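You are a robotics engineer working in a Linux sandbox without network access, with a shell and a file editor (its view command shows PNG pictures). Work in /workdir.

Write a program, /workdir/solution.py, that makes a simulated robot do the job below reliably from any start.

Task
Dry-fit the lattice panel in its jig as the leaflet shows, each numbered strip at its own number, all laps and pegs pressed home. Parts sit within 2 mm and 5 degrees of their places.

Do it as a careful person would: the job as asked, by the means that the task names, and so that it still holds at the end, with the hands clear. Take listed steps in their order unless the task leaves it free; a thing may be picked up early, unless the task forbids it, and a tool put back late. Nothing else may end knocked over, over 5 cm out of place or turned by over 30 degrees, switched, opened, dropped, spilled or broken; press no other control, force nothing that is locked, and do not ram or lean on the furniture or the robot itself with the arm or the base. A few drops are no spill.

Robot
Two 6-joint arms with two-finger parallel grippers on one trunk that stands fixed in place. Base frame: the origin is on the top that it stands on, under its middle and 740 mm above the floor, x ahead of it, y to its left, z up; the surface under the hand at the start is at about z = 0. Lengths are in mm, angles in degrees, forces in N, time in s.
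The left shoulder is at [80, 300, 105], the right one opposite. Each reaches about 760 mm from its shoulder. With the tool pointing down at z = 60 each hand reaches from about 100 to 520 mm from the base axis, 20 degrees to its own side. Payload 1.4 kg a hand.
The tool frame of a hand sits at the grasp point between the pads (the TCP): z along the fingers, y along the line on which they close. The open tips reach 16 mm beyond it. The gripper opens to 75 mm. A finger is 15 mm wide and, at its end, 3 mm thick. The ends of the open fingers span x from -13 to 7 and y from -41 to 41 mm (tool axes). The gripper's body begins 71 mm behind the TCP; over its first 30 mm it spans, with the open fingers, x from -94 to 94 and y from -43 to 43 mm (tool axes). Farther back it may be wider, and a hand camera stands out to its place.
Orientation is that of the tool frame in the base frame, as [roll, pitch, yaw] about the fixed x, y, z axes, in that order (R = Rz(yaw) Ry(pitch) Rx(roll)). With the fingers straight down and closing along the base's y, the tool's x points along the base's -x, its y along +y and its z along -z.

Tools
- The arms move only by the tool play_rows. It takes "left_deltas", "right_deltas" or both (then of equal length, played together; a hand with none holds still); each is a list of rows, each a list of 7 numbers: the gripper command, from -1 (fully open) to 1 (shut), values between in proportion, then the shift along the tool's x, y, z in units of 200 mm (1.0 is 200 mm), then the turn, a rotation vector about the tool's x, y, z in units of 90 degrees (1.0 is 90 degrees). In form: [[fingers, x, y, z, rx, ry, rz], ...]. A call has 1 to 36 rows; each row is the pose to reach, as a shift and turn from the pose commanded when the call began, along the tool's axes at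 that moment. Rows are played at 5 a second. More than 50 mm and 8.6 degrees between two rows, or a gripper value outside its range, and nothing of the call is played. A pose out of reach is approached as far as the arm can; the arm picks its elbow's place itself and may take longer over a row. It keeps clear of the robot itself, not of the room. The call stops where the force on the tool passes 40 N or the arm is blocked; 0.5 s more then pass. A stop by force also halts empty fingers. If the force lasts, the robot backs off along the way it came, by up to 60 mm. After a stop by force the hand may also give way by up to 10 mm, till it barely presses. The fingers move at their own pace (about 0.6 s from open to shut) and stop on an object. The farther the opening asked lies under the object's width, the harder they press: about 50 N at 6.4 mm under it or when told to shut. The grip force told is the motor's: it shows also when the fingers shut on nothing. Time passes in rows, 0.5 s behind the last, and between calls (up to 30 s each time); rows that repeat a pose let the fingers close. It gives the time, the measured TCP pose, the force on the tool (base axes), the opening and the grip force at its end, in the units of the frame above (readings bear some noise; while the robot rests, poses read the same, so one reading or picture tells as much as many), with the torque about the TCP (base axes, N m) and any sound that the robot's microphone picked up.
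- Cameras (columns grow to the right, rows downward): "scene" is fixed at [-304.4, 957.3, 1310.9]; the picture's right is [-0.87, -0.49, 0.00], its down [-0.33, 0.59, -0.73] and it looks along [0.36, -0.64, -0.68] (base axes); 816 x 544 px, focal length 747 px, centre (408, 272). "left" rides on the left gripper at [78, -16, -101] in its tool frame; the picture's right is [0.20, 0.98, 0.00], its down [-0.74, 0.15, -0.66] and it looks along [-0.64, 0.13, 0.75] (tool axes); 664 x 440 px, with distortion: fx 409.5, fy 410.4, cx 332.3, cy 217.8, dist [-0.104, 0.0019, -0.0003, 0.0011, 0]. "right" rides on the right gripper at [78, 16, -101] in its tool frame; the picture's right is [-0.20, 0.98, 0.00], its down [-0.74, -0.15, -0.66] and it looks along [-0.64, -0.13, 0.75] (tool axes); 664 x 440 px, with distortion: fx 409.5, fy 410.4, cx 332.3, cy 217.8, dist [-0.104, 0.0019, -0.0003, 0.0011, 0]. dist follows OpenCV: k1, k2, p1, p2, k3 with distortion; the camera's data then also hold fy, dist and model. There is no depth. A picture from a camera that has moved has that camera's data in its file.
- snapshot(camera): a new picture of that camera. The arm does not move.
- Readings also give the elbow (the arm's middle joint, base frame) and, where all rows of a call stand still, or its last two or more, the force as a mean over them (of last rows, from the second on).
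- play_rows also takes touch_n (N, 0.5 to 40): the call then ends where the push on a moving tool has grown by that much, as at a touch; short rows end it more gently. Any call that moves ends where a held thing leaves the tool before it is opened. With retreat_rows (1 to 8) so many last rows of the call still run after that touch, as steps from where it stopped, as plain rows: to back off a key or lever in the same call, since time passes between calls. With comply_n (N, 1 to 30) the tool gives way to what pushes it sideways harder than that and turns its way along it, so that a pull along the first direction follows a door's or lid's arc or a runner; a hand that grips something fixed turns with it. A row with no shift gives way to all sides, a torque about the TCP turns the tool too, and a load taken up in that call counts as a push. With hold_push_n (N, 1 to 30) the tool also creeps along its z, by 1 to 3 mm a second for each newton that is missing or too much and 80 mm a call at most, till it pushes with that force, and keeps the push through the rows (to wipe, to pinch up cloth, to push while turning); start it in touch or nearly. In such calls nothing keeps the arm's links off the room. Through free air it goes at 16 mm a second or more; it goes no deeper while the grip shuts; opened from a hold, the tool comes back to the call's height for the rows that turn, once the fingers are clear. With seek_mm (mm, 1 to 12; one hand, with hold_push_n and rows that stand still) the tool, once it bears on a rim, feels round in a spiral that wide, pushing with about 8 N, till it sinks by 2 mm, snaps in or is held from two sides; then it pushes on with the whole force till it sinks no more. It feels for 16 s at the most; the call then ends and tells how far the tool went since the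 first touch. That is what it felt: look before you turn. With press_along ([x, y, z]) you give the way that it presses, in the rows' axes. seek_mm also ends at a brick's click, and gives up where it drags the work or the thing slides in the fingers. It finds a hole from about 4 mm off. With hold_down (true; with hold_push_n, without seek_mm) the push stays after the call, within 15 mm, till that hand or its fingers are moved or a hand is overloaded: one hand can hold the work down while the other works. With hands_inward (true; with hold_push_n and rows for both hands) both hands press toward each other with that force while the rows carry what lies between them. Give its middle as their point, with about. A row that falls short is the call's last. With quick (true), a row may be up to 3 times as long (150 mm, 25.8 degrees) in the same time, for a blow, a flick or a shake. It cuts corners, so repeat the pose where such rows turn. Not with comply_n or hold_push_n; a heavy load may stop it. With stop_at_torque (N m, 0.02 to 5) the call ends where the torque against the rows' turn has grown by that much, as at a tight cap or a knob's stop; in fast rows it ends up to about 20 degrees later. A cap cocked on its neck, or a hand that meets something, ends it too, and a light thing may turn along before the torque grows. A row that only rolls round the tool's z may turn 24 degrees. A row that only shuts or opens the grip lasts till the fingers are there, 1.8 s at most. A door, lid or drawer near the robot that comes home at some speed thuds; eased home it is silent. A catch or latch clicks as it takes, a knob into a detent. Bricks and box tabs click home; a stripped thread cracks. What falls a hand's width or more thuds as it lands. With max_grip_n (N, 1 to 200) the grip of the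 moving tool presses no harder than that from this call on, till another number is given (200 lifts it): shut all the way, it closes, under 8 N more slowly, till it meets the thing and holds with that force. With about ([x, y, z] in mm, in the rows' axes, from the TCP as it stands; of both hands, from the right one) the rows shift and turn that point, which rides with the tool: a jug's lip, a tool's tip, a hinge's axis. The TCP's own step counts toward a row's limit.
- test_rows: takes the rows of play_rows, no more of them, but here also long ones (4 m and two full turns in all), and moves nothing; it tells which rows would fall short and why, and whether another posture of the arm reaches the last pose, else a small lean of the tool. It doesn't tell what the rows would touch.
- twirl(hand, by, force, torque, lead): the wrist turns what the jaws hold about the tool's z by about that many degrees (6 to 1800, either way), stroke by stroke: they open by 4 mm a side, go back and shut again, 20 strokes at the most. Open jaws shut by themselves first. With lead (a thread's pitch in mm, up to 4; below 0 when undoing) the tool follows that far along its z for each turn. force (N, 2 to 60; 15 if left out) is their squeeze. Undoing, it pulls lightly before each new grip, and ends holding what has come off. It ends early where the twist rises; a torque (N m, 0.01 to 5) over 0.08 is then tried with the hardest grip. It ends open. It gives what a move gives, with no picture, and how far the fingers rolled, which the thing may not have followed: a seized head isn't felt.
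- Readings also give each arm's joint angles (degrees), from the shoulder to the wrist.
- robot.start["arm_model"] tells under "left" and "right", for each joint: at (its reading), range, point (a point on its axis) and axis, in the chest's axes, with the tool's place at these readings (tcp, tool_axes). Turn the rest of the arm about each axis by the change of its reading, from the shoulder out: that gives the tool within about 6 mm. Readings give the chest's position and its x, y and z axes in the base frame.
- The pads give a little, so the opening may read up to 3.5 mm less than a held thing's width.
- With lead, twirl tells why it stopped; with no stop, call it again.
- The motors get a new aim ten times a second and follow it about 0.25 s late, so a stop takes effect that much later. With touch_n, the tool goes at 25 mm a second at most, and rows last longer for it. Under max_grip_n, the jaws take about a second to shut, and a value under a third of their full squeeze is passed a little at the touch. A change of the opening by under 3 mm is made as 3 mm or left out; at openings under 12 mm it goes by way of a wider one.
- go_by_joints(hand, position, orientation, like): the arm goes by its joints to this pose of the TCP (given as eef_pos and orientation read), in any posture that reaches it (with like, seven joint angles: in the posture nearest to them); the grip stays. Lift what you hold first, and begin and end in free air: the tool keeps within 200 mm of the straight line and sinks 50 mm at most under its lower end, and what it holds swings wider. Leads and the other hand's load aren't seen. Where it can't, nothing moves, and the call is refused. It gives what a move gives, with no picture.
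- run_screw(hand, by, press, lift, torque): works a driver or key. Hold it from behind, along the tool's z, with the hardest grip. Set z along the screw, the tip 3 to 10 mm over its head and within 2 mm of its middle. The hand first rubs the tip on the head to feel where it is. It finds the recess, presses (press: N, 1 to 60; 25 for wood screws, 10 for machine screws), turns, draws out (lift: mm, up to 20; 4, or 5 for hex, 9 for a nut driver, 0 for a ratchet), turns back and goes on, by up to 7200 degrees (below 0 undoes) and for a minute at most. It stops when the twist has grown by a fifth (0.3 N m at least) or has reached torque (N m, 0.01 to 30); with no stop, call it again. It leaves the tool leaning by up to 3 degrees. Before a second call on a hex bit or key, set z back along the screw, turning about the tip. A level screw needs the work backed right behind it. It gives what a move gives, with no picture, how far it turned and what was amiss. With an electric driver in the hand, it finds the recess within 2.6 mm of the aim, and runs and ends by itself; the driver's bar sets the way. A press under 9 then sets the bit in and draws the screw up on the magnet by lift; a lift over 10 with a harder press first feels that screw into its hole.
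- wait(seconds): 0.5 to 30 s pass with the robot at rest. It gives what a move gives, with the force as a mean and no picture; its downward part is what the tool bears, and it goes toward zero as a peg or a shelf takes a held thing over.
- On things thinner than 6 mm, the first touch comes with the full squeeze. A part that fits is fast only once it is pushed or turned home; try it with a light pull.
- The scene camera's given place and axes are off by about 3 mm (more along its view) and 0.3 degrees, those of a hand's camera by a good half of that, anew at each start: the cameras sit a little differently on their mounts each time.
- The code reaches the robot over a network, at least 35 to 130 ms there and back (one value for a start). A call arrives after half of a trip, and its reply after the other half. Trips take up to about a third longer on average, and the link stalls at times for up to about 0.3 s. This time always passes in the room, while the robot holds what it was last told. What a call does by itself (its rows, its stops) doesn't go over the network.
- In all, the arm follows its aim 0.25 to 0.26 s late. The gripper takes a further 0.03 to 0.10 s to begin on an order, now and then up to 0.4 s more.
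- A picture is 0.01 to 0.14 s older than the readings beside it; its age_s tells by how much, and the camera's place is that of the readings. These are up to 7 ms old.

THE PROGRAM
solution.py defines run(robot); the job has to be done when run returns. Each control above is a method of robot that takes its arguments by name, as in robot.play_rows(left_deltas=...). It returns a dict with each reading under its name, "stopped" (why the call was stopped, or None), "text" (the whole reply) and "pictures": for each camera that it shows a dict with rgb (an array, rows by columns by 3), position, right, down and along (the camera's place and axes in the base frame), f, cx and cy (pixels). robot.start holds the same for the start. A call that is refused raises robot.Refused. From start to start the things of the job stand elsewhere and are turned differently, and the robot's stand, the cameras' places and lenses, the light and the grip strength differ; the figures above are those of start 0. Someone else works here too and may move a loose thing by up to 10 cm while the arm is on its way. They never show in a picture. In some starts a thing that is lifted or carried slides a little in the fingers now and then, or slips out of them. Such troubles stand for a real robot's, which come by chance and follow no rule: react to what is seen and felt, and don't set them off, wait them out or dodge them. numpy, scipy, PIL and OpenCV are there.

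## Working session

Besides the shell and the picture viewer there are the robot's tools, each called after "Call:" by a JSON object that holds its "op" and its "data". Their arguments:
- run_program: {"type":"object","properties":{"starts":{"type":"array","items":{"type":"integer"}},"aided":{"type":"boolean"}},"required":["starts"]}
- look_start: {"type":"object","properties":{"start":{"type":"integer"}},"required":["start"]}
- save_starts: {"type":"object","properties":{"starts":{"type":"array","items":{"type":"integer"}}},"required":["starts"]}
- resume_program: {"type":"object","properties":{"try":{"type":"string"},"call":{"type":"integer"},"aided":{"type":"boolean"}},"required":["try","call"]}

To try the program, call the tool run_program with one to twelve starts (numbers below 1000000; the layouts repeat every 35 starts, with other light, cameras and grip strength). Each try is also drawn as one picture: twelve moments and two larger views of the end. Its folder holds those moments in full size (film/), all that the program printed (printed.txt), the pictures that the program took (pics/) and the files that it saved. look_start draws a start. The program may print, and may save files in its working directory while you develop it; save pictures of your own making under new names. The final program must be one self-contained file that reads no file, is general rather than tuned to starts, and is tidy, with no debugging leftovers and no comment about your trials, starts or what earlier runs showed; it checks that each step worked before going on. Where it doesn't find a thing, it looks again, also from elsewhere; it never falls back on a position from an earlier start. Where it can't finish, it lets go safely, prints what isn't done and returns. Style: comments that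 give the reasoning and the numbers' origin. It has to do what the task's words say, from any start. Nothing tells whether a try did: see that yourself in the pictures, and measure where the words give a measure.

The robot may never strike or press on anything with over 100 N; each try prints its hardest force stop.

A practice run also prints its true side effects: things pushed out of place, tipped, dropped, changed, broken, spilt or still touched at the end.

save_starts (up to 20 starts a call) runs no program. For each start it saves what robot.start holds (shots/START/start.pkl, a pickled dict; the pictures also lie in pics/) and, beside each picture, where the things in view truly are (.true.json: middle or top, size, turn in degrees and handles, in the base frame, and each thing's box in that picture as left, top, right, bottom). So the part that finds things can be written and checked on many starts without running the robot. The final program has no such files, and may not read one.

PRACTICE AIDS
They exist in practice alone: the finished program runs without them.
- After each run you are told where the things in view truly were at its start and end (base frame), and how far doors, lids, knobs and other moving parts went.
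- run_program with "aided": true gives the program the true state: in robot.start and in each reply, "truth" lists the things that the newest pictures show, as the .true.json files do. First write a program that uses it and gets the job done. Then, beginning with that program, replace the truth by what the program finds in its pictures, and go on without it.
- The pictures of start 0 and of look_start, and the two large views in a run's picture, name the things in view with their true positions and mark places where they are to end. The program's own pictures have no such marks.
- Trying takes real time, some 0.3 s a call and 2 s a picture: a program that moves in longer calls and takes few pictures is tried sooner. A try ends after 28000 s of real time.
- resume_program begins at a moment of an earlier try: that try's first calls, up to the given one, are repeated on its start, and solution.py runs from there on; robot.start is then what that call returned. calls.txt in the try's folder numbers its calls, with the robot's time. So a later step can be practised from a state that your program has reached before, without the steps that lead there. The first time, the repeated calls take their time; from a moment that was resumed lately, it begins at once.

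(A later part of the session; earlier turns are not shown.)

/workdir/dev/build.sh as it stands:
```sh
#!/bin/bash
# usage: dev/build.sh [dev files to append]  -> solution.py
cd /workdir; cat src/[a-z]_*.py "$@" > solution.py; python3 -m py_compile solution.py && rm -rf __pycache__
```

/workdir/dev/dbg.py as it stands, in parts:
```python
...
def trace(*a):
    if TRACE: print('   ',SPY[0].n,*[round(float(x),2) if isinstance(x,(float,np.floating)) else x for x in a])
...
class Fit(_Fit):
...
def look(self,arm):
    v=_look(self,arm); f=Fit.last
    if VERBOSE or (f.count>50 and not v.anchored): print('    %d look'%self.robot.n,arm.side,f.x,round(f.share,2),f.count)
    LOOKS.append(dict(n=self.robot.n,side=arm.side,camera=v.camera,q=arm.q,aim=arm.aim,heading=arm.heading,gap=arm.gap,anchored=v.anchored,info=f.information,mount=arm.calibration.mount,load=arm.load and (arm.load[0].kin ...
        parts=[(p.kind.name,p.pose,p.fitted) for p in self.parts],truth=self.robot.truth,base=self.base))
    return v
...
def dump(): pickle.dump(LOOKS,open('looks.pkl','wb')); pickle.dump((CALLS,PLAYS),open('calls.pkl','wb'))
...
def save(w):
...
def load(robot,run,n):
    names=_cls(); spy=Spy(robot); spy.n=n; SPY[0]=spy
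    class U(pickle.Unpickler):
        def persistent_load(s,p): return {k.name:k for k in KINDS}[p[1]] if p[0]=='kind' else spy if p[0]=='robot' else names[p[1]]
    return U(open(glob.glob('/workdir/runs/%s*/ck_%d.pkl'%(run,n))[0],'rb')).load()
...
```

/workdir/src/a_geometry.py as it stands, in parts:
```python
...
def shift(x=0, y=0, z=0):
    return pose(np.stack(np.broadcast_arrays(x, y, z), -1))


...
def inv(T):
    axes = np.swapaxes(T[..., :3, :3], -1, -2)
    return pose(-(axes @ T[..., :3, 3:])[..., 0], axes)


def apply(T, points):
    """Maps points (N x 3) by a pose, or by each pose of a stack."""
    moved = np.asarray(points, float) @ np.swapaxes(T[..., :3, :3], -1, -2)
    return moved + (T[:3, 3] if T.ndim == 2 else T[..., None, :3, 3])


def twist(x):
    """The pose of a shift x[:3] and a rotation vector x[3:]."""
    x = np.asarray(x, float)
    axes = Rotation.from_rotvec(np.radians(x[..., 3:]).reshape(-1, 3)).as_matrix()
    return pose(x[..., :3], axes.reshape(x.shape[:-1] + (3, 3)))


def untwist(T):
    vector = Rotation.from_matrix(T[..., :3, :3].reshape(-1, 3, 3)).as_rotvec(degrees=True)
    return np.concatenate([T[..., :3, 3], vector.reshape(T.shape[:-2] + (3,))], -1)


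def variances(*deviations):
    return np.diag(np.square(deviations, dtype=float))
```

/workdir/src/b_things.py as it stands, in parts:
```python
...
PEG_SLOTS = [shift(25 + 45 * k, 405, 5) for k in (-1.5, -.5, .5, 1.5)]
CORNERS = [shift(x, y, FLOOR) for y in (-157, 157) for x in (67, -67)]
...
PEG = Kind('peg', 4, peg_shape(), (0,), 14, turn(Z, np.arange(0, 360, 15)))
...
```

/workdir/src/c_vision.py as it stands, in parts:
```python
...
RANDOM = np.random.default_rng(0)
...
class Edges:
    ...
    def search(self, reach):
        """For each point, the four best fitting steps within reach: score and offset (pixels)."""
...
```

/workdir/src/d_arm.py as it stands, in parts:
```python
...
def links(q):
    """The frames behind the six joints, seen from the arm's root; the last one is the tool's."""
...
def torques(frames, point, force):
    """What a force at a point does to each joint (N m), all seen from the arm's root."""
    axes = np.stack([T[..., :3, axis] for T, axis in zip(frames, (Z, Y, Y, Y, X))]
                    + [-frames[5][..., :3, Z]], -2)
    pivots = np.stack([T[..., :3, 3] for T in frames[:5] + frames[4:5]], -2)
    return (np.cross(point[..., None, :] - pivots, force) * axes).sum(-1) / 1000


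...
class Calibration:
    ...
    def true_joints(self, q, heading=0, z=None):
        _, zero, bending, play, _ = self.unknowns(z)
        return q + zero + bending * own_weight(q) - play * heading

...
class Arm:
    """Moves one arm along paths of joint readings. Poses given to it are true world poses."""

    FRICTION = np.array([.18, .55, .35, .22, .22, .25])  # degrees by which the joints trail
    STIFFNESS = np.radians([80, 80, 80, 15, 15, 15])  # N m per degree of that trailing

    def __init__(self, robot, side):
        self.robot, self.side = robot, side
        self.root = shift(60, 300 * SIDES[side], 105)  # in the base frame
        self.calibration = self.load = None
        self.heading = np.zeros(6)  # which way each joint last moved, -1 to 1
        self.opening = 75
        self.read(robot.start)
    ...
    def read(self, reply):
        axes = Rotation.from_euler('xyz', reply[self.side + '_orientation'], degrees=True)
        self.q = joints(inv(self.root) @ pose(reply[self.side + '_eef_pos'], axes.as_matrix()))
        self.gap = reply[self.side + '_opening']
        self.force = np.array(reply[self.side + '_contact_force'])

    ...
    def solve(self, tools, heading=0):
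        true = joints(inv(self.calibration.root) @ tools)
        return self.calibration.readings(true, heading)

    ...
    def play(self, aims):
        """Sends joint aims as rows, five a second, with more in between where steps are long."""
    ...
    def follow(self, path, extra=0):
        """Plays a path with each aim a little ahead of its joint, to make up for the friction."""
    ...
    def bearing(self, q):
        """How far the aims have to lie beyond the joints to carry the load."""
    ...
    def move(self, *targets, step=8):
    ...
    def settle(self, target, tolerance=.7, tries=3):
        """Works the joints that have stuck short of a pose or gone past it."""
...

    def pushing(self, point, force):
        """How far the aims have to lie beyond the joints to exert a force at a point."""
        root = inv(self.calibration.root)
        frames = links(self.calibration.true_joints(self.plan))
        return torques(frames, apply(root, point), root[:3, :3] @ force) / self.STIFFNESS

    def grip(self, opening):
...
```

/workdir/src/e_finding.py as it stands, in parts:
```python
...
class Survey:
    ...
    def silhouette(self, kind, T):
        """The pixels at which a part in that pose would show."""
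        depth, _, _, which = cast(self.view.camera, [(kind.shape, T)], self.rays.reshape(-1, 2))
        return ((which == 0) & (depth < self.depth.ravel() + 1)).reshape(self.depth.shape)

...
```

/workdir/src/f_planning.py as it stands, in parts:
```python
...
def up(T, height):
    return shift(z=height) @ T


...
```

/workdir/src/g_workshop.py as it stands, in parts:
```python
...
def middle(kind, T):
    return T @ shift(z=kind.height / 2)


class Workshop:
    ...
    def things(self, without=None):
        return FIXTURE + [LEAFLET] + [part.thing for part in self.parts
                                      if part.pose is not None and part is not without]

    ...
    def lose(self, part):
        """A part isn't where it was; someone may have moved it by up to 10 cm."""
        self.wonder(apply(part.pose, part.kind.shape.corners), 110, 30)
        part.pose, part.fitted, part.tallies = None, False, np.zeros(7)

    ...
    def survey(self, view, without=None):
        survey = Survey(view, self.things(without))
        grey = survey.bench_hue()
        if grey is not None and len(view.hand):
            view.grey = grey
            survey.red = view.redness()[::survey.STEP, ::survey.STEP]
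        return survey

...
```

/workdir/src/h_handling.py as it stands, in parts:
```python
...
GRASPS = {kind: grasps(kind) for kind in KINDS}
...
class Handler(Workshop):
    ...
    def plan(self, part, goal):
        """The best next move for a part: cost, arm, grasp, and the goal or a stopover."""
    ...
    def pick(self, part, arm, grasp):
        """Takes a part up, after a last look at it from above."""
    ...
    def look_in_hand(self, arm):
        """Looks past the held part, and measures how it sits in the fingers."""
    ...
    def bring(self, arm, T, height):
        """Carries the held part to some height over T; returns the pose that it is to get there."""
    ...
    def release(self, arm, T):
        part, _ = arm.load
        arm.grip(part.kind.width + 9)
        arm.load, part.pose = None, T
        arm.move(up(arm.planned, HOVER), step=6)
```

```bash
cd /workdir && cat dev/dbg.py dev/xlib.py dev/x2.py dev/lib.py dev/mont.py tmp/p3.py; ls runs; ls runs/018_start3 | head -30
```

```text
# ---- dev only ----
import pickle, time, traceback, io, glob, os
np.set_printoptions(precision=2, suppress=True, linewidth=200)
class Spy:
    def __init__(s, robot): s.r=robot; s.start=robot.start; s.Refused=robot.Refused; s.n=0; s.pics=0; s.truth=None; s.clock=0; s.rows=[]
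    def __getattr__(s, name):
        def call(**kw):
            s.n+=1; rep=getattr(s.r,name)(**kw); s.last=rep; s.clock=rep.get('clock',s.clock)
            CALLS.append((s.n,name,kw,{k:v for k,v in rep.items() if k not in ('pictures','text','truth')}))
            if name=='snapshot': s.pics+=1; s.truth=rep.get('truth')
            odd=[l for l in rep['text'].split('\n') if l.strip() and not l.startswith(('left_','right_','chest','clock','left j','right j'))]
            if name!='snapshot' and (rep.get('stopped') or any(w in rep['text'] for w in ('out of reach','sound','heard','click','thud')) or 'seek_mm' in kw): print('  !',s.n,odd)
            return rep
        return call
SPY=[None]; CALLS=[]; PLAYS=[]
_play=Arm.play
def play(self,aims):
    try: _play(self,aims)
    finally: PLAYS.append(dict(n=SPY[0].n,side=self.side,aims=np.array(aims),q=self.q,plan=self.plan,force=self.force,joints=np.array(SPY[0].last[self.side+'_joint angles']),pos=np.array(SPY[0].last[self.side+'_eef_pos']),load=bool(self.load)))
Arm.play=play
def trace(*a):
    if TRACE: print('   ',SPY[0].n,*[round(float(x),2) if isinstance(x,(float,np.floating)) else x for x in a])
TRACE=True
LOOKS=[]
_Fit=Fit
class Fit(_Fit):
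    last=None
    def __init__(s,*a): super().__init__(*a); Fit.last=s
_look=Workshop.look
def look(self,arm):
    v=_look(self,arm); f=Fit.last
    if VERBOSE or (f.count>50 and not v.anchored): print('    %d look'%self.robot.n,arm.side,f.x,round(f.share,2),f.count)
    LOOKS.append(dict(n=self.robot.n,side=arm.side,camera=v.camera,q=arm.q,aim=arm.aim,heading=arm.heading,gap=arm.gap,anchored=v.anchored,info=f.information,mount=arm.calibration.mount,load=arm.load and (arm.load[0].kind.name,arm.load[1]),grey=v.grey,
        parts=[(p.kind.name,p.pose,p.fitted) for p in self.parts],truth=self.robot.truth,base=self.base))
    return v
Workshop.look=look
VERBOSE=False
def listing(w):
    for p in w.parts: print('  ',p.kind.name,None if p.pose is None else untwist(p.pose),p.number or '','fitted' if p.fitted else '')
def dump(): pickle.dump(LOOKS,open('looks.pkl','wb')); pickle.dump((CALLS,PLAYS),open('calls.pkl','wb'))
# checkpoints
def _cls(): return {c.__name__:c for c in globals().values() if isinstance(c,type) and c.__module__==Part.__module__}
def save(w):
    names=_cls()
    class P(pickle.Pickler):
        def persistent_id(s,o):
            if isinstance(o,Kind): return ('kind',o.name)
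            if isinstance(o,Spy): return ('robot',)
            if isinstance(o,type) and o.__name__ in names: return ('class',o.__name__)
    keep={}
    for k,v in w.views.items():
        keep[k]=dict(v.__dict__)
        for a in ('rgb','ycc','hue'): v.__dict__.pop(a,None)
        v.hand=[]
    with open('ck_%d.pkl'%w.robot.n,'wb') as f: P(f).dump(w)
    for k,v in w.views.items(): v.__dict__.update(keep[k])
def load(robot,run,n):
    names=_cls(); spy=Spy(robot); spy.n=n; SPY[0]=spy
    class U(pickle.Unpickler):
        def persistent_load(s,p): return {k.name:k for k in KINDS}[p[1]] if p[0]=='kind' else spy if p[0]=='robot' else names[p[1]]
    return U(open(glob.glob('/workdir/runs/%s*/ck_%d.pkl'%(run,n))[0],'rb')).load()
def fresh(robot,cls):
    SPY[0]=Spy(robot); return cls(SPY[0])
def off(arm,G): return untwist(inv(G)@arm.tool@arm.load[1])
def best(w,parts,G):
    opts=[]
    for p in parts:
        c=w.grasp_costs(p,p.pose)+w.grasp_costs(p,G); a,g=np.unravel_index(c.argmin(),c.shape); opts.append((c.min(),p,w.arms[a],g))
    c,p,a,g=min(opts,key=lambda o:o[0]); print('cost',round(c,1),p.kind.name,a.side,untwist(GRASPS[p.kind][0][g])); return p,a,g
def seek(arm,F,r):
    down=arm.tool[:3,:3].T@(0,0,-1); t=SPY[0].clock
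    rep=arm.robot.play_rows(**{arm.side+'_deltas':[[1,0,0,0,0,0,0]]*2},hold_push_n=F,seek_mm=r,press_along=down.tolist())
    arm.read(rep); arm.plan=arm.aim=arm.q; arm.adrift=True; print('seek took',round(SPY[0].clock-t,1))
def push(arm,G,F,rows=3):
    arm.play(np.linspace(arm.aim,arm.plan+arm.pushing(G[:3,3],np.array(F,float)),rows+1)[1:]); trace('push',F,off(arm,G),arm.force)
def result(w,arm,part,G):
    v=w.look(arm)
    f=Fit(v,[(part.kind.shape,G)],w.things(part)+v.hand,G,variances(1,1,3,1,1,1)); trace('result',f.x,f.share,f.count)
def approach(w,arm,G,entry,bias=(0,0)):
    G=w.bring(arm,G,entry+6); tool=shift(*bias)@G@inv(arm.load[1])
    trace('hover',off(arm,G),arm.force)
    arm.move(up(tool,entry+3),step=2); trace('near',off(arm,G),arm.force); arm.settle(up(tool,entry+3),.8,3); trace('settled',off(arm,G),arm.force)
    return G,tool
def recover(w):
    for arm in w.arms:
        if arm.load and arm.gap<arm.load[0].kind.width-3.5:
            part,seat=arm.load; part.pose=arm.tool@seat; arm.load=None; print('DROPPED',part.kind.name,untwist(part.pose)); w.lose(part)
def fetch(w,parts,G,entry,bias=(0,0)):
    """picks a part ready for the goal, with stopovers"""
    for _ in range(6):
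      try:
        w.search(parts)
        t=time.process_time()
        (c,arm,g,T),p=min(((w.plan(p,G),p) for p in parts),key=lambda o:o[0][0])
        print('plan',round(c,1),p.kind.name,arm.side,untwist(GRASPS[p.kind][0][g]),'goal' if T is G else untwist(T),round(time.process_time()-t,1),'s')
        w.pick(p,arm,g)
        if T is G:
            G,tool=approach(w,arm,G,entry,bias); save(w); print('ck',w.robot.n); return p,arm,G,tool
        T,tool=approach(w,arm,T,2)
        arm.move(up(tool,-1),step=2); trace('down',off(arm,T),arm.force)
        w.release(arm,T); parts=[p]
      except Trouble as t: print('TROUBLE',t); recover(w)
def wig(arm,G,height,push,side,rows=12,yaw=.6,centre=(0,0)):
    T=shift(*centre,height)@G; q=arm.solve(T@inv(arm.load[1]),arm.heading); arm.plan=q
    t=np.arange(1,rows+1); a=RANDOM.uniform(0,2*np.pi)+t*.17
    s=side*np.sin(t*np.pi/2)
    F=np.c_[s*np.cos(a),s*np.sin(a),np.full(rows,-push)]
    aims=q+arm.bearing(q)+np.array([arm.pushing(T[:3,3],f) for f in F])
    aims[:-1,5]+=yaw*np.sin(t[:-1]*2*np.pi/3)
    arm.play(aims)
def trial(w,arm,G,entry,err,verbose=True):
    """one insertion from above with a false target"""
    G2=G@twist(err); tool=G2@inv(arm.load[1]); n=w.robot.n
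    arm.move(up(tool,entry+6),step=4); arm.move(up(tool,entry-1.5),step=2); o=off(arm,G); log=['%.1f,%.1f,%.1f'%tuple(o[:3])]
    stuck=0
    for k in range(14):
        h=o[2]
        if h<.7: break
        wig(arm,G2,max(h-(2 if stuck==0 and k else 0),0),3,.8+.5*stuck)
        o=off(arm,G); log.append('%.1f,%.1f,%.1f'%tuple(o[:3]))
        stuck=stuck+1 if o[2]>h-1.2 else 0
        if stuck>6: break
    print('trial',np.array(err)[[0,1,5]],' | '.join(log),o[3:],arm.force)
    return o
def run(robot):
    w=load(robot,'017',190); arm=w.arms[1]; p=arm.load[0]; G=shift(0,157,12)@turn(Z,180); rng=np.random.default_rng(0)
    try:
        for k in range(8):
            o=trial(w,arm,G,16,rng.normal(0,1,6)*(.5,.5,0,0,0,.2))
            if k<2:
                for F in (6,12,18,3): push(arm,G,(0,0,-F)); print('      ',arm.aim-arm.q,w.robot.last['right_ft_torque'])
            arm.follow(np.array([arm.plan]))
            arm.move(up(arm.planned,24-o[2]),step=3); w.look_in_hand(arm)
        o=trial(w,arm,G,16,np.zeros(6))
        w.release(arm,G); p.fitted=True; result(w,arm,p,G)
        save(w); print('ck',w.robot.n)
    except Exception: traceback.print_exc()
    dump()
import glob, pickle, json, sys, time, os
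for _f in sorted(glob.glob('/workdir/src/[a-z]_*.py')): exec(compile(open(_f).read(),_f,'exec'))
np.set_printoptions(precision=2, suppress=True, linewidth=200)
JIG=pickle.load(open('/workdir/tmp/jig.pkl','rb'))
def draw(view,fits,scale=2,rot=True):
    im=cv2.resize(view.rgb[...,::-1].astype('u1'),None,fx=scale,fy=scale,interpolation=cv2.INTER_CUBIC)
    for f in fits:
        if not f.count: continue
        for p,w in zip(view.pixel(f.edges.xy),f.weights):
            cv2.circle(im,tuple(np.rint(((p+.5)*scale-.5)*16).astype(int)),18,(0,255,0) if w>.4 else (0,200,255) if w>.1 else (255,0,255),-1,cv2.LINE_AA,4)
    return cv2.rotate(im,cv2.ROTATE_180) if rot else im
def mont(ims,cols,out='/workdir/tmp/a.png'):
    h=max(i.shape[0] for i in ims); w=max(i.shape[1] for i in ims)
    ims=[cv2.copyMakeBorder(i,0,h-i.shape[0],0,w-i.shape[1],0) for i in ims]
    while len(ims)%cols: ims.append(np.zeros_like(ims[0]))
    cv2.imwrite(out,np.vstack([np.hstack(ims[i:i+cols]) for i in range(0,len(ims),cols)]))
def load_run(d):
    """looks with their views"""
    d=glob.glob('/workdir/runs/%s*'%d)[0]
    L=pickle.load(open(d+'/looks.pkl','rb'))
    fs=[f for f in sorted(glob.glob(d+'/pics/*.png'),key=lambda f:int(os.path.basename(f).split('_')[0])) if 'scene' not in f and not os.path.basename(f).startswith('000')]
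    fs=fs[len(fs)-len(L):] if len(fs)>len(L) else fs
    for l,f in zip(L,fs): l['file']=f
    return L
KIND={k.name:k for k in KINDS}
def view_of(l):
    p=json.load(open(l['file'][:-3]+'json')); p['rgb']=cv2.imread(l['file'])[...,::-1].copy()
    v=View(p); v.camera=l['camera']; v.grey=l['grey']
    hand=[(gripper_shape(l['gap']),pose())]
    if l['load']: hand.append((KIND[l['load'][0]].shape,l['load'][1]))
    v.hand=[(s,v.camera@inv(l['mount'])@T) for s,T in hand]
    return v
import sys,cv2,numpy as np
# usage: mont.py out cols scale rot files...
out,cols,sc,rot=sys.argv[1],int(sys.argv[2]),float(sys.argv[3]),int(sys.argv[4])
ims=[]
for f in sys.argv[5:]:
    im=cv2.imread(f)
    if rot: im=cv2.rotate(im,cv2.ROTATE_180)
    im=cv2.resize(im,None,fx=sc,fy=sc,interpolation=cv2.INTER_CUBIC if sc>1 else cv2.INTER_AREA)
    cv2.putText(im,f.split('/')[-1],(4,14),0,0.5,(0,255,255),1); ims.append(im)
h=max(i.shape[0] for i in ims); w=max(i.shape[1] for i in ims)
ims=[cv2.copyMakeBorder(i,0,h-i.shape[0],0,w-i.shape[1],0) for i in ims]
while len(ims)%cols: ims.append(np.zeros_like(ims[0]))
cv2.imwrite(out,np.vstack([np.hstack(ims[i:i+cols]) for i in range(0,len(ims),cols)]))
exec(open('/workdir/dev/lib.py').read())
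C,P=pickle.load(open(glob.glob('/workdir/runs/%s*/calls.pkl'%sys.argv[1])[0],'rb'))
s=sys.argv[2]
for n,name,kw,r in C[-int(sys.argv[3]):]:
    print(n,name,r.get('clock'),r.get(s+'_eef_pos'),r.get(s+'_opening'),r.get(s+'_finger_force'),r.get(s+'_contact_force'),[ (k,v) for k,v in r.items() if not k.startswith(('left','right','chest','clock'))])
print(np.array(C[-1][2][s+'_deltas'])[:6]*(1,200,200,200,90,90,90))
003_start5
004_start0
005_start3
006_start2
007_start2
008_start2
009_start3
010_start3
011_start3
012_start3
013_start3
014_start3
015_start3
016_start3
017_start3
018_start3
calls.pkl
calls.txt
ck_313.pkl
film
film.png
looks.pkl
pics
printed.txt
solution.py
```

View /workdir/runs/018_start3/film.png

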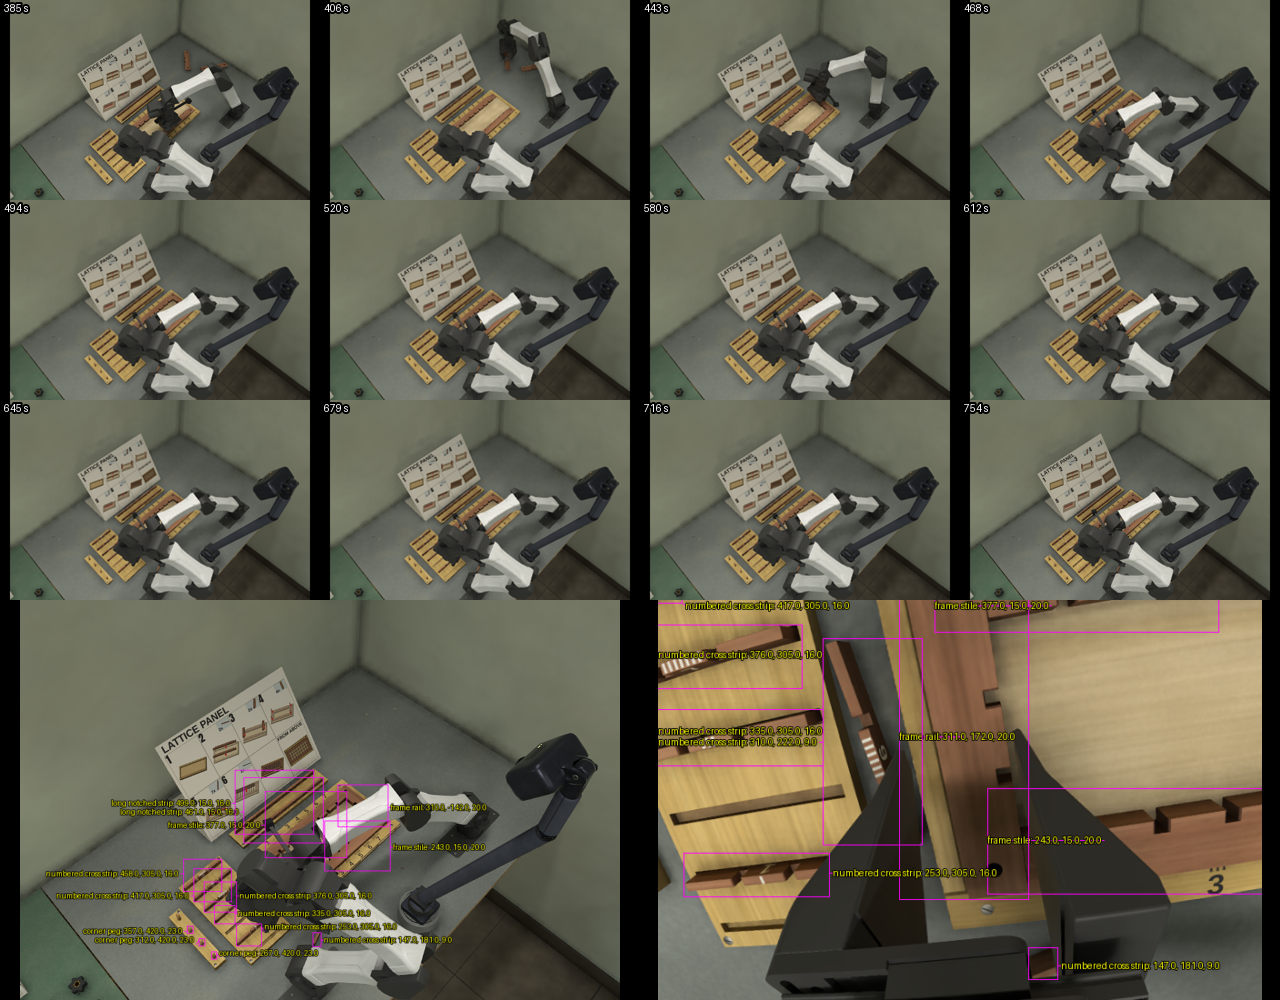

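```bash
cd /workdir && cat runs/018_start3/printed.txt | cut -c1-260
```

```text
trial [ 0.06 -0.07  0.07] 1.0,0.1,12.6 | 2.6,0.9,7.7 | 4.0,0.4,7.3 | 2.7,-0.5,6.6 | 0.9,-0.5,7.0 | 0.4,0.2,7.0 | 3.7,-3.1,7.4 | 0.1,0.6,1.3 | -2.0,0.5,0.2 [ 0.1   0.37 -0.1 ] [-0.8  0.8  2.9]
    201 push (0, 0, -6) [-0.92  0.38 -0.71  0.06  0.08 -0.01] [1.1 0.6 4.9]
       [-0.03  2.12  1.12  0.99  2.16 -0.01] [0.02, 0.3, 0.04]
    202 push (0, 0, -12) [-0.27  0.99 -2.5   0.23 -0.04  0.01] [ 0.  -1.5 11. ]
       [-0.03  4.26  2.07  1.98  4.28  0.02] [0.14, 0.08, 0.05]
    203 push (0, 0, -18) [ 1.45  2.02 -4.19  0.67 -0.27  0.11] [-1.9 -4.3 15.9]
       [-0.11  6.27  3.33  2.49  6.36  0.05] [0.28, 0.1, 0.09]
    204 push (0, 0, -3) [ 0.15  0.31 -1.33  0.12  0.43  0.02] [ 0.2 -1.6  3.8]
       [-0.27  1.26  0.02  1.02  1.55  0.17] [0.12, 0.28, 0.01]
    207 in hand [ 0.05  0.1  -0.12  0.   -0.08  0.22] 0.51 59
trial [0.65 0.47 0.01] 1.2,0.1,12.6 | 3.3,1.0,5.8 | 2.1,1.0,5.4 | 1.8,1.0,6.2 | 1.6,1.2,6.0 | -0.9,-0.8,6.8 | 3.7,-2.4,6.1 | -1.8,1.4,1.5 | -0.8,0.0,0.0 [ 0.1   1.13 -0.08] [0.3 3.3 4.5]
    218 push (0, 0, -6) [-0.55  0.83 -1.52  0.41  0.81 -0.05] [-0.7 -1.7  3.7]
       [-0.01  1.86  1.11  1.07  3.15  0.15] [0.06, -0.28, -0.01]
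    219 push (0, 0, -12) [ 0.29  0.29 -2.84  0.49  0.7   0.01] [ 0.5 -0.4  9.5]
       [-0.05  3.78  2.57  1.86  5.32  0.19] [0.13, 0.02, 0.03]
    220 push (0, 0, -18) [ 2.49  0.43 -4.15  0.75  0.48  0.18] [ 0.7  0.3 15.9]
       [-0.2   5.85  3.8   2.52  7.44  0.21] [0.22, 0.23, 0.09]
    221 push (0, 0, -3) [ 1.8  -0.3  -1.27  0.52  0.78  0.12] [1.3 0.5 1.9]
       [-0.2   0.61  1.06  0.29  2.12  0.27] [0.04, -0.19, -0.02]
    224 in hand [ 0.01 -0.13 -0.14  0.05 -0.53  0.1 ] 0.42 62
trial [-1.16 -0.11 -0.06] -0.2,-1.5,16.7 | 3.9,0.2,6.5 | 2.8,0.4,6.0 | 3.4,-0.2,6.6 | -0.2,-1.2,6.7 | 0.3,-1.8,7.0 | 4.0,-0.8,6.1 | -1.6,-0.2,1.6 | -2.4,0.3,0.4 [ 0.41  0.61 -0.27] [-0.3  1.7  2.7]
    237 in hand [ 0.09  0.02  0.14  0.04 -0.29  0.02] 0.51 61
trial [0.21 0.52 0.07] 1.8,1.5,15.2 | 2.4,1.1,14.7 | 1.0,1.8,14.6 | 3.3,0.4,6.6 | 3.4,0.3,6.3 | 1.5,1.6,6.6 | 2.0,0.9,6.7 | 4.1,-2.1,6.7 | 3.0,-1.7,6.6 | 0.4,1.4,5.9 | -0.7,0.7,0.8 | -1.9,0.1,-0.3 [-0.05  0.74 -0.24] [-0.8  2.1  3.5]
    253 in hand [-0.02 -0.1   0.05  0.04 -0.5  -0.03] 0.47 61
trial [0.45 0.05 0.04] 0.7,0.7,13.0 | 1.5,1.9,6.5 | 1.3,1.9,5.9 | 0.4,1.5,7.1 | -0.8,2.3,7.2 | -1.4,2.1,7.2 | 0.9,-0.9,0.3 [ 0.31 -0.03  0.2 ] [0.7 5.3 1.8]
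    264 in hand [-0.   -0.02 -0.16  0.02  0.13  0.05] 0.5 60
trial [-0.5  -0.1   0.07] -0.5,-0.2,13.0 | 0.3,1.0,6.5 | 1.2,0.5,6.3 | 0.5,0.6,6.5 | 0.5,0.8,6.0 | -1.0,0.9,0.5 [ 0.53 -0.17 -0.08] [ 0.2 -3.2 -0.7]
    274 in hand [ 0.08  0.03 -0.01  0.03 -0.08  0.03] 0.48 60
trial [-0.33 -0.06  0.3 ] -0.4,0.2,14.0 | 1.5,0.6,6.8 | 1.5,0.9,6.4 | 1.5,0.7,6.7 | 2.3,-1.2,6.1 | 1.7,-0.1,0.4 [ 0.37 -0.38  0.15] [ 0.5 -1.9 -0.8]
    284 in hand [ 0.06 -0.02 -0.17  0.04  0.07  0.03] 0.49 59
trial [0.67 0.39 0.39] 1.6,1.2,14.9 | 1.1,1.8,14.5 | 2.2,1.4,14.6 | 3.5,1.2,14.1 | 3.0,-0.2,7.4 | 4.0,-0.5,6.2 | 2.6,-0.0,6.2 | 2.0,0.9,6.1 | 3.2,-2.9,6.8 | 3.5,-3.8,5.8 | 0.5,0.3,0.8 | -1.7,0.4,-0.6 [0.06 0.82 0.19] [-1.8  2.1  4.4]
    300 in hand [-0.53 -0.   -0.2  -0.07  0.23  0.15] 0.51 59
trial [0. 0. 0.] -0.5,0.1,17.8 | 2.5,2.1,12.8 | 1.9,2.3,13.1 | 5.0,-0.3,5.9 | 4.6,0.2,5.2 | 3.9,-0.1,5.0 | 2.5,-0.6,5.4 | 1.0,0.5,1.3 | -0.6,0.8,-0.1 [ 0.54  0.61 -0.33] [-0.3 -1.7  1.9]
    313 result [-1.88  0.54  3.81 -0.11  2.23 -0.32] 0.47 124
ck 313
```

```bash
cd /workdir && cat > tmp/k1.py <<'E'
exec(open('/workdir/dev/lib.py').read())
rows=[]
for run in ('016','017','018'):
    C,P=pickle.load(open(glob.glob('/workdir/runs/%s*/calls.pkl'%run)[0],'rb'))
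    C={c[0]:c for c in C}
    for p in P:
        r=C[p['n']][3]; s=p['side']
        if r.get('stopped'): continue
        aims=p['aims']
        still=len(aims)>1 and np.abs(aims[-1]-aims[-2]).max()<1e-6
        fr=links(p['q']); F=-np.array(r[s+'_contact_force']); M=-np.array(r[s+'_ft_torque'])
        axes=np.stack([T[:3,a] for T,a in zip(fr,(Z,Y,Y,Y,X))]+[-fr[5][:3,Z]])
        tau=torques(fr,fr[5][:3,3],F)+axes@M
        rows.append(np.r_[aims[-1]-p['q'],tau,still,s=='left',p['n'],int(run)])
R=np.array(rows); print(len(R))
for j in range(6):
    d=np.radians(R[:,j]); t=R[:,6+j]
    A=np.c_[d,np.ones(len(d))]; k,*_=np.linalg.lstsq(A,t,rcond=None)
    print(j+1,'K',k,'res',np.std(t-A@k),'range',R[:,j].min(),R[:,j].max(), 'corr',np.corrcoef(d,t)[0,1])
for r in R[(R[:,-1]==18)&(R[:,-2]>=201)&(R[:,-2]<=221)]: print(r)
E
OMP_NUM_THREADS=1 python3 tmp/k1.py
```

```text
226
1 K [16.49 -0.06] res 0.4020023719346897 range -0.6945878571534791 0.41153331077914856 corr 0.11532124635705124
2 K [49.24  0.3 ] res 0.8389585139539032 range -3.408871676657135 6.27381007740167 corr 0.7146134754191449
3 K [32.05  0.13] res 0.7402544984302277 range -1.6749725748146034 3.7957817422662075 corr 0.47310346048121227
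4 K [3.59 0.02] res 0.415955481491226 range -1.795224181299531 2.5211431938153055 corr 0.08690049339136385
5 K [9.91 0.  ] res 0.13080519148348374 range -3.4354905903934885 7.435299668112625 corr 0.7877599992756242
6 K [ 4.05 -0.01] res 0.09107779513610215 range -0.6625944924824978 0.6978694131359049 corr 0.1879579710523146
[ -0.03   2.12   1.12   0.99   2.16  -0.01   0.34   2.45   1.55   0.31   0.31  -0.06   0.     0.   201.    18.  ]
[ -0.03   4.26   2.07   1.98   4.28   0.02   0.32   5.57   3.     0.23   1.06   0.06   0.     0.   202.    18.  ]
[ -0.11   6.27   3.33   2.49   6.36   0.05   0.05   7.95   3.84  -0.15   1.38   0.2    0.     0.   203.    18.  ]
[ -0.27   1.26   0.02   1.02   1.55   0.17   0.48   1.87   0.83  -0.12   0.19   0.11   0.     0.   204.    18.  ]
[ -0.13   0.59  -0.29   0.74   0.58   0.19  -0.54   1.45   1.27   0.61  -0.01  -0.08   0.     0.   205.    18.  ]
[ -0.12   0.43  -0.71   0.48   0.09   0.21  -0.09  -0.53  -0.6   -0.39  -0.17   0.13   1.     0.   206.    18.  ]
[ -0.09  -0.82  -0.19   0.12  -0.02   0.11  -0.4    0.02   0.19   0.21  -0.07  -0.07   1.     0.   208.    18.  ]
[ -0.08  -1.04   0.43  -0.34  -0.03   0.19  -0.16  -0.14   0.27   0.4   -0.05  -0.1    1.     0.   209.    18.  ]
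[ -0.08   0.13   0.87  -0.05   0.07   0.17  -0.27   0.25   0.36   0.27  -0.01  -0.06   0.     0.   210.    18.  ]
[ -0.05   1.1    0.71  -0.13   0.47   0.05   0.28   0.85  -0.21  -0.75   0.07   0.18   0.     0.   211.    18.  ]
[  0.1    1.01   0.61   0.01   0.48  -0.09  -0.22   2.17   1.38   0.3    0.16  -0.05   0.     0.   212.    18.  ]
[  0.02   0.98   0.51   0.13   0.6    0.15  -0.54   2.16   1.36   0.28   0.04  -0.06   0.     0.   213.    18.  ]
[  0.1    0.69   1.11   0.21   0.71  -0.06  -0.78   2.61   2.11   0.84   0.14  -0.16   0.     0.   214.    18.  ]
[ -0.01   0.47   1.34   0.03   0.65   0.03  -0.49   1.17   0.81   0.23  -0.02  -0.     0.     0.   215.    18.  ]
[  0.    -0.31   1.89  -0.44   0.8    0.04   0.26  -0.22  -0.9   -0.92   0.06   0.18   0.     0.   216.    18.  ]
[ -0.1    0.86   0.12   0.95   2.06   0.23  -0.66   2.52   2.08   0.93   0.35  -0.13   0.     0.   217.    18.  ]
[ -0.01   1.86   1.11   1.07   3.15   0.15   0.09   1.9    0.82  -0.1    0.63   0.1    0.     0.   218.    18.  ]
[ -0.05   3.78   2.57   1.86   5.32   0.19   0.3    4.89   2.82   0.43   1.     0.03   0.     0.   219.    18.  ]
[ -0.2    5.85   3.8    2.52   7.44   0.21   0.17   8.17   4.85   0.83   1.41  -0.03   0.     0.   220.    18.  ]
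[ -0.2    0.61   1.06   0.29   2.12   0.27   0.52   1.09   0.82   0.34   0.51   0.     0.     0.   221.    18.  ]
```

```bash
cd /workdir && python3 - <<'E'
import re
s=open('src/d_arm.py').read()
s=s.replace("np.radians([80, 80, 80, 15, 15, 15])","np.radians([80, 80, 80, 10, 10, 10])")
s=s.replace('''    def pushing(self, point, force):
        """How far the aims have to lie beyond the joints to exert a force at a point."""
        root = inv(self.calibration.root)
        frames = links(self.calibration.true_joints(self.plan))
        return torques(frames, apply(root, point), root[:3, :3] @ force) / self.STIFFNESS
''','''    def exert(self, T, loads):
        """Holds the planned pose while pushing at T: rows of forces and a torque about its z."""
        frames = links(self.calibration.true_joints(self.plan))
        T = inv(self.calibration.root) @ T
        units = [torques(frames, T[:3, 3], T[:3, axis]) for axis in (X, Y, Z)]
        units.append(torques(frames, T[:3, 3] + 1000 * T[:3, X], T[:3, Y]) - units[Y])
        self.play(self.plan + self.bearing(self.plan) + loads @ np.array(units) / self.STIFFNESS)
''')
open('src/d_arm.py','w').write(s)
E
cat > dev/xlib.py <<'E'
def off(arm,G): return untwist(inv(G)@arm.tool@arm.load[1])
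def push(arm,G,F,rows=3):
    arm.exert(G,np.array([list(F)+[0]]*rows,float)); trace('push',F,off(arm,G),arm.force)
def result(w,arm,part,G):
    v=w.look(arm)
    f=Fit(v,[(part.kind.shape,G)],w.things(part)+v.hand,G,variances(1,1,3,1,1,1)); trace('result',f.x,f.share,f.count)
def approach(w,arm,G,entry,bias=(0,0)):
    G=w.bring(arm,G,entry+6); tool=G@shift(*bias)@inv(arm.load[1])
    arm.move(up(tool,entry+3),step=2); arm.settle(up(tool,entry+3),.8,2); trace('settled',off(arm,G),arm.force)
    return G,tool
def recover(w):
    for arm in w.arms:
        if arm.load and arm.gap<arm.load[0].kind.width-3.5:
            part,seat=arm.load; part.pose=arm.tool@seat; arm.load=None; print('DROPPED',part.kind.name,untwist(part.pose)); w.lose(part)
def fetch(w,parts,G,entry,bias=(0,0)):
    """picks a part ready for the goal, with stopovers"""
    for _ in range(6):
      try:
        w.search(parts)
        t=time.process_time()
        (c,arm,g,T),p=min(((w.plan(p,G),p) for p in parts),key=lambda o:o[0][0])
        print('plan',round(c,1),p.kind.name,arm.side,untwist(GRASPS[p.kind][0][g]),'goal' if T is G else untwist(T),round(time.process_time()-t,1),'s')
        w.pick(p,arm,g)
        if T is G:
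            G,tool=approach(w,arm,G,entry,bias); save(w); print('ck',w.robot.n); return p,arm,G,tool
        T,tool=approach(w,arm,T,2)
        arm.move(up(tool,-1),step=2); trace('down',off(arm,T),arm.force)
        w.release(arm,T); parts=[p]
      except Trouble as t: print('TROUBLE',t); recover(w)
def wig(arm,G,height,push,side,centre,rows=18):
    T=G@shift(*centre,height); arm.plan=arm.solve(T@inv(arm.load[1]),arm.heading)
    t=np.arange(1,rows+1); a=RANDOM.uniform(0,2*np.pi)+t*np.pi/rows
    env=np.minimum(1,np.minimum(t/3,(rows-t)/8))
    s=side*env*np.sin(t*np.pi/2)
    lever=arm.load[0].kind.length/2000*.6
    arm.exert(T,np.c_[s*np.cos(a),s*np.sin(a),np.full(rows,-push),side*env*lever*np.sin(t*2*np.pi/3)])
def trial(w,arm,G,ledges,err,N=3,A=1.5,dA=.5):
    """one insertion from above with a false target"""
    G2=G@twist(err); tool=G2@inv(arm.load[1]); n=w.robot.n; log=[]
    def note(tag):
        o=off(arm,G); log.append(tag+'%.1f,%.1f,%.1f'%tuple(o[:3])); return off(arm,G2)
    arm.move(up(tool,ledges[0]+3),step=3); arm.settle(up(tool,ledges[0]+3),.8,2); note('')
    centre=np.zeros(2)
    for ledge in ledges+(0,):
        arm.move(up(tool,max(ledge-4.5,-2)),step=2.5); o=note('v'); stuck=0
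        while o[2]>max(ledge-3.3,.7) and stuck<8:
            h=o[2]; wig(arm,G2,h,N,A+dA*stuck,centre); o=note('~')
            stuck=stuck+1 if o[2]>h-1.2 else stuck
            centre=(centre-.4*o[:2]).clip(-4,4)
        if stuck==8: break
    o=off(arm,G)
    print('trial',w.robot.n-n,np.array(err)[[0,1,5]],' '.join(log),o[3:])
    return o
E
cat > dev/x2.py <<'E'
def run(robot):
    w=load(robot,'018',313); rng=np.random.default_rng(0)
    pegs=[p for p in w.parts if p.kind is PEG]
    for p,s in zip(pegs,PEG_SLOTS): p.pose=s
    _match=Workshop.match
    def match(self,survey,kind,T,spread):
        if kind is not PEG: return _match(self,survey,kind,T,spread)
        fit=Fit(survey.view,[(kind.shape,T)],survey.things,middle(kind,T),variances(*spread)); T=fit.move@T
        trace('peg fit',fit.x,fit.share,fit.count,np.median(survey.red[survey.silhouette(kind,T)]))
        return T,1
    Workshop.match=match
    try:
        for G in CORNERS[::-1]:
            p,arm,G,tool=fetch(w,[p for p in pegs if not p.fitted],G,16)
            for k in range(3):
                o=trial(w,arm,G,(16,8),rng.normal(0,1,6)*(.5,.5,0,0,0,0))
                arm.plan=arm.solve(G@shift(z=max(o[2],0))@inv(arm.load[1]))
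                if k==0:
                    for F in (3,8,15,22,3): push(arm,G,(0,0,-F))
                if k<2:
                    arm.follow(np.array([arm.plan]))
                    arm.move(up(arm.planned,24-o[2]),step=3); trace('out',off(arm,G),arm.force); w.look_in_hand(arm)
            arm.follow(np.array([arm.plan]))
            w.release(arm,G); p.fitted=True; result(w,arm,p,G)
            save(w); print('ck',w.robot.n)
    except Exception: traceback.print_exc()
    dump()
E
dev/build.sh dev/dbg.py dev/xlib.py dev/x2.py
```

```text
(no output)
```

Call:
{"op": "resume_program", "data": {"try": "018_start3", "call": 313}}

```text
start 3: the program ran to its end; ended at 1364 s after 266 calls; force stops 0; side effects: none; picture: runs/019_start3/film.png
truly, at the start (base frame, mm): frame stile middle [321.0, -219.0, 8.0], turned -5.0 degrees; frame rail middle [352.0, -410.0, 8.0], turned 60.0 degrees; frame stile middle [346.0, -291.0, 8.0], turned -2.0 degrees; frame rail middle [513.0, -419.0, 8.0], turned -45.0 degrees; numbered cross strip middle [147.0, 181.0, 9.0], turned -69.0 degrees; numbered cross strip middle [253.0, 305.0, 16.0], turned -90.0 degrees; numbered cross strip middle [310.0, 222.0, 9.0], turned 6.0 degrees; numbered cross strip middle [335.0, 305.0, 16.0], turned -90.0 degrees; numbered cross strip middle [376.0, 305.0, 16.0], turned -90.0 degrees; numbered cross strip middle [417.0, 305.0, 16.0], turned -90.0 degrees; numbered cross strip middle [458.0, 305.0, 16.0], turned -90.0 degrees; long notched strip middle [461.0, 15.0, 16.0], turned -90.0 degrees; long notched strip middle [499.0, 15.0, 16.0], turned -90.0 degrees; corner peg middle [267.0, 420.0, 23.0], turned -90.0 degrees; corner peg middle [312.0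, 420.0, 23.0], turned -90.0 degrees; corner peg middle [357.0, 420.0, 23.0], turned -90.0 degrees
truly, at the end (base frame, mm): frame stile middle [243.0, 15.0, 20.0], turned -90.0 degrees; frame rail middle [310.0, 172.0, 20.0], turned -180.0 degrees; frame stile middle [377.0, 15.0, 20.0], turned 90.0 degrees; frame rail middle [309.0, -142.0, 20.0], turned 0.0 degrees; numbered cross strip middle [253.0, 305.0, 16.0], turned -90.0 degrees; numbered cross strip middle [310.0, 222.0, 9.0], turned 6.0 degrees; numbered cross strip middle [335.0, 305.0, 16.0], turned -90.0 degrees; numbered cross strip middle [376.0, 305.0, 16.0], turned -90.0 degrees; numbered cross strip middle [417.0, 305.0, 16.0], turned -90.0 degrees; numbered cross strip middle [458.0, 305.0, 16.0], turned -90.0 degrees; long notched strip middle [461.0, 15.0, 16.0], turned -90.0 degrees; long notched strip middle [499.0, 15.0, 16.0], turned -90.0 degrees; corner peg middle [377.0, 172.0, 35.0], turned -136.0 degrees; corner peg middle [243.0, 172.0, 30.0], turned -150.0 degrees; corner peg middle [242.0, -142.0, 29.0], turned -165.0 degrees; corner peg middle [376.0, -142.0, 30.0], turned -164.0 degrees
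 0.06] [-0.8  0.7 -1.8]
    494 out [-2.65  0.99 15.97 -0.32  1.24  0.09] [ 0.5  0.4 -0.6]
    495 look left [ 0.81 -0.09 -0.34 -0.1   0.22 -0.  ] 0.34 367
    495 in hand [ 0.37  0.18  0.03 -0.04  0.05  0.01] 0.04 23
trial 8 [0.67 0.39 0.  ] 1.7,0.6,17.4 v-1.7,0.7,7.7 v-1.0,0.7,6.0 ~-1.1,1.0,6.1 ~-0.4,-0.7,0.7 v-0.5,1.0,-0.4 [-0.28  0.3   0.04]
    505 out [-3.39  1.13 18.23 -0.37  0.72  0.05] [-0.3 -0.5 -0.5]
    506 look left [ 1.08 -0.26 -0.35 -0.17  0.19 -0.08] 0.33 375
    506 in hand [ 0.97  0.22  0.12 -0.01  0.11  0.  ] 0.05 26
trial 7 [0.9  0.66 0.  ] -0.1,1.4,18.0 v-0.4,0.7,11.7 v0.1,0.5,5.8 ~-0.8,0.6,-0.6 v-0.5,1.7,-0.8 [-0.07  0.46 -0.01]
    517 result [ 0.26 -0.51 -0.34 -0.58 -0.07  0.1 ] 0.12 24
ck 517
plan 2.9 peg left [ -4.18   0.    37.61   0.   150.     0.  ] goal 0.2 s
    519 peg fit [ 0.32  0.11 -0.17  0.02  0.01  0.61] 0.61 35 0.16
    519 refit [ 0.32  0.12 -0.17  0.02  0.01  0.61]
    523 at grasp [ 0.34  1.09  1.15 -0.1   0.28 -0.4 ] [ 0.6  0.9 -0.1]
    524 gripped [ 0.47  1.41  1.32 -0.01  0.29 -0.39] 6.6 [-0.5 -0.8  1.4]
    525 lifted 6.6 [-0.2  0.2  0.1]
    528 in hand [ 1.67 -0.44  0.53 -0.03  0.21 -0.01] 0.26 30
    531 settled [ 0.45  0.86 18.8  -0.2  -0.22 -0.01] [-0.6 -0.1 -0.6]
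ck 531
trial 15 [-0.64  0.2  -0.  ] -0.6,1.0,18.2 v-1.0,1.4,14.6 ~-1.1,-0.3,14.4 ~-1.3,-0.0,11.6 v-0.3,0.8,10.8 ~-1.4,0.9,10.6 ~0.0,0.1,10.2 ~-0.4,-1.2,9.9 ~-1.2,1.8,9.2 ~-0.8,-0.2,8.7 ~-0.4,0.5,8.3 ~-0.7,0.6,8.6 ~0.8,-0.9,8.2 [-0.29 -0.15 -0.29]
    547 push (0, 0, -3) [ 0.4   0.42  8.18 -0.27 -0.26 -0.19] [ 1.9 -0.6  4.1]
    548 push (0, 0, -8) [-0.14 -0.56  6.85 -0.33  0.03 -0.25] [ 0.6 -0.8  7.9]
    549 push (0, 0, -15) [-3.93 -1.73 -3.34 -0.57  1.09 -0.23] [ 1.2 -2.2 12.2]
    550 push (0, 0, -22) [-6.92 -1.87 -6.78 -0.7   1.67 -0.23] [ 0.9 -1.1 19.2]
    551 push (0, 0, -3) [-2.44  0.   -1.02 -0.64  0.45 -0.14] [-0.9 -0.1 -0.5]
    553 out [-2.44  0.24 19.1  -0.55  0.49  0.  ] [-0.6  1.4 -1.5]
    554 in hand [-0.35  0.27 -0.06 -0.1  -0.02  0.04] 0.04 37
trial 7 [-0.22 -0.58 -0.  ] -1.1,0.0,16.3 v-1.1,-0.1,9.2 v-0.2,0.7,7.7 ~-1.7,-1.3,0.1 v-1.3,-0.5,-0.1 [-0.3   0.1  -0.08]
    563 out [-1.1  -0.32 18.59 -0.35  0.35 -0.08] [-1.   0.7 -1.2]
    564 in hand [ 0.08  0.37 -0.11 -0.09  0.07  0.04] 0.03 26
trial 11 [0.79 0.66 0.  ] 1.7,2.4,21.0 v-1.1,2.0,11.9 v-0.7,2.3,7.9 ~-0.2,1.9,7.4 ~-0.6,1.0,7.4 ~0.9,2.5,7.5 ~0.4,2.2,7.5 ~-1.1,-1.6,-0.5 v-1.1,-0.8,-0.3 [-0.57  0.44  0.04]
    579 result [ 0.09 -0.81  0.01 -1.29 -0.52  0.07] 0.4 35
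ck 579
```

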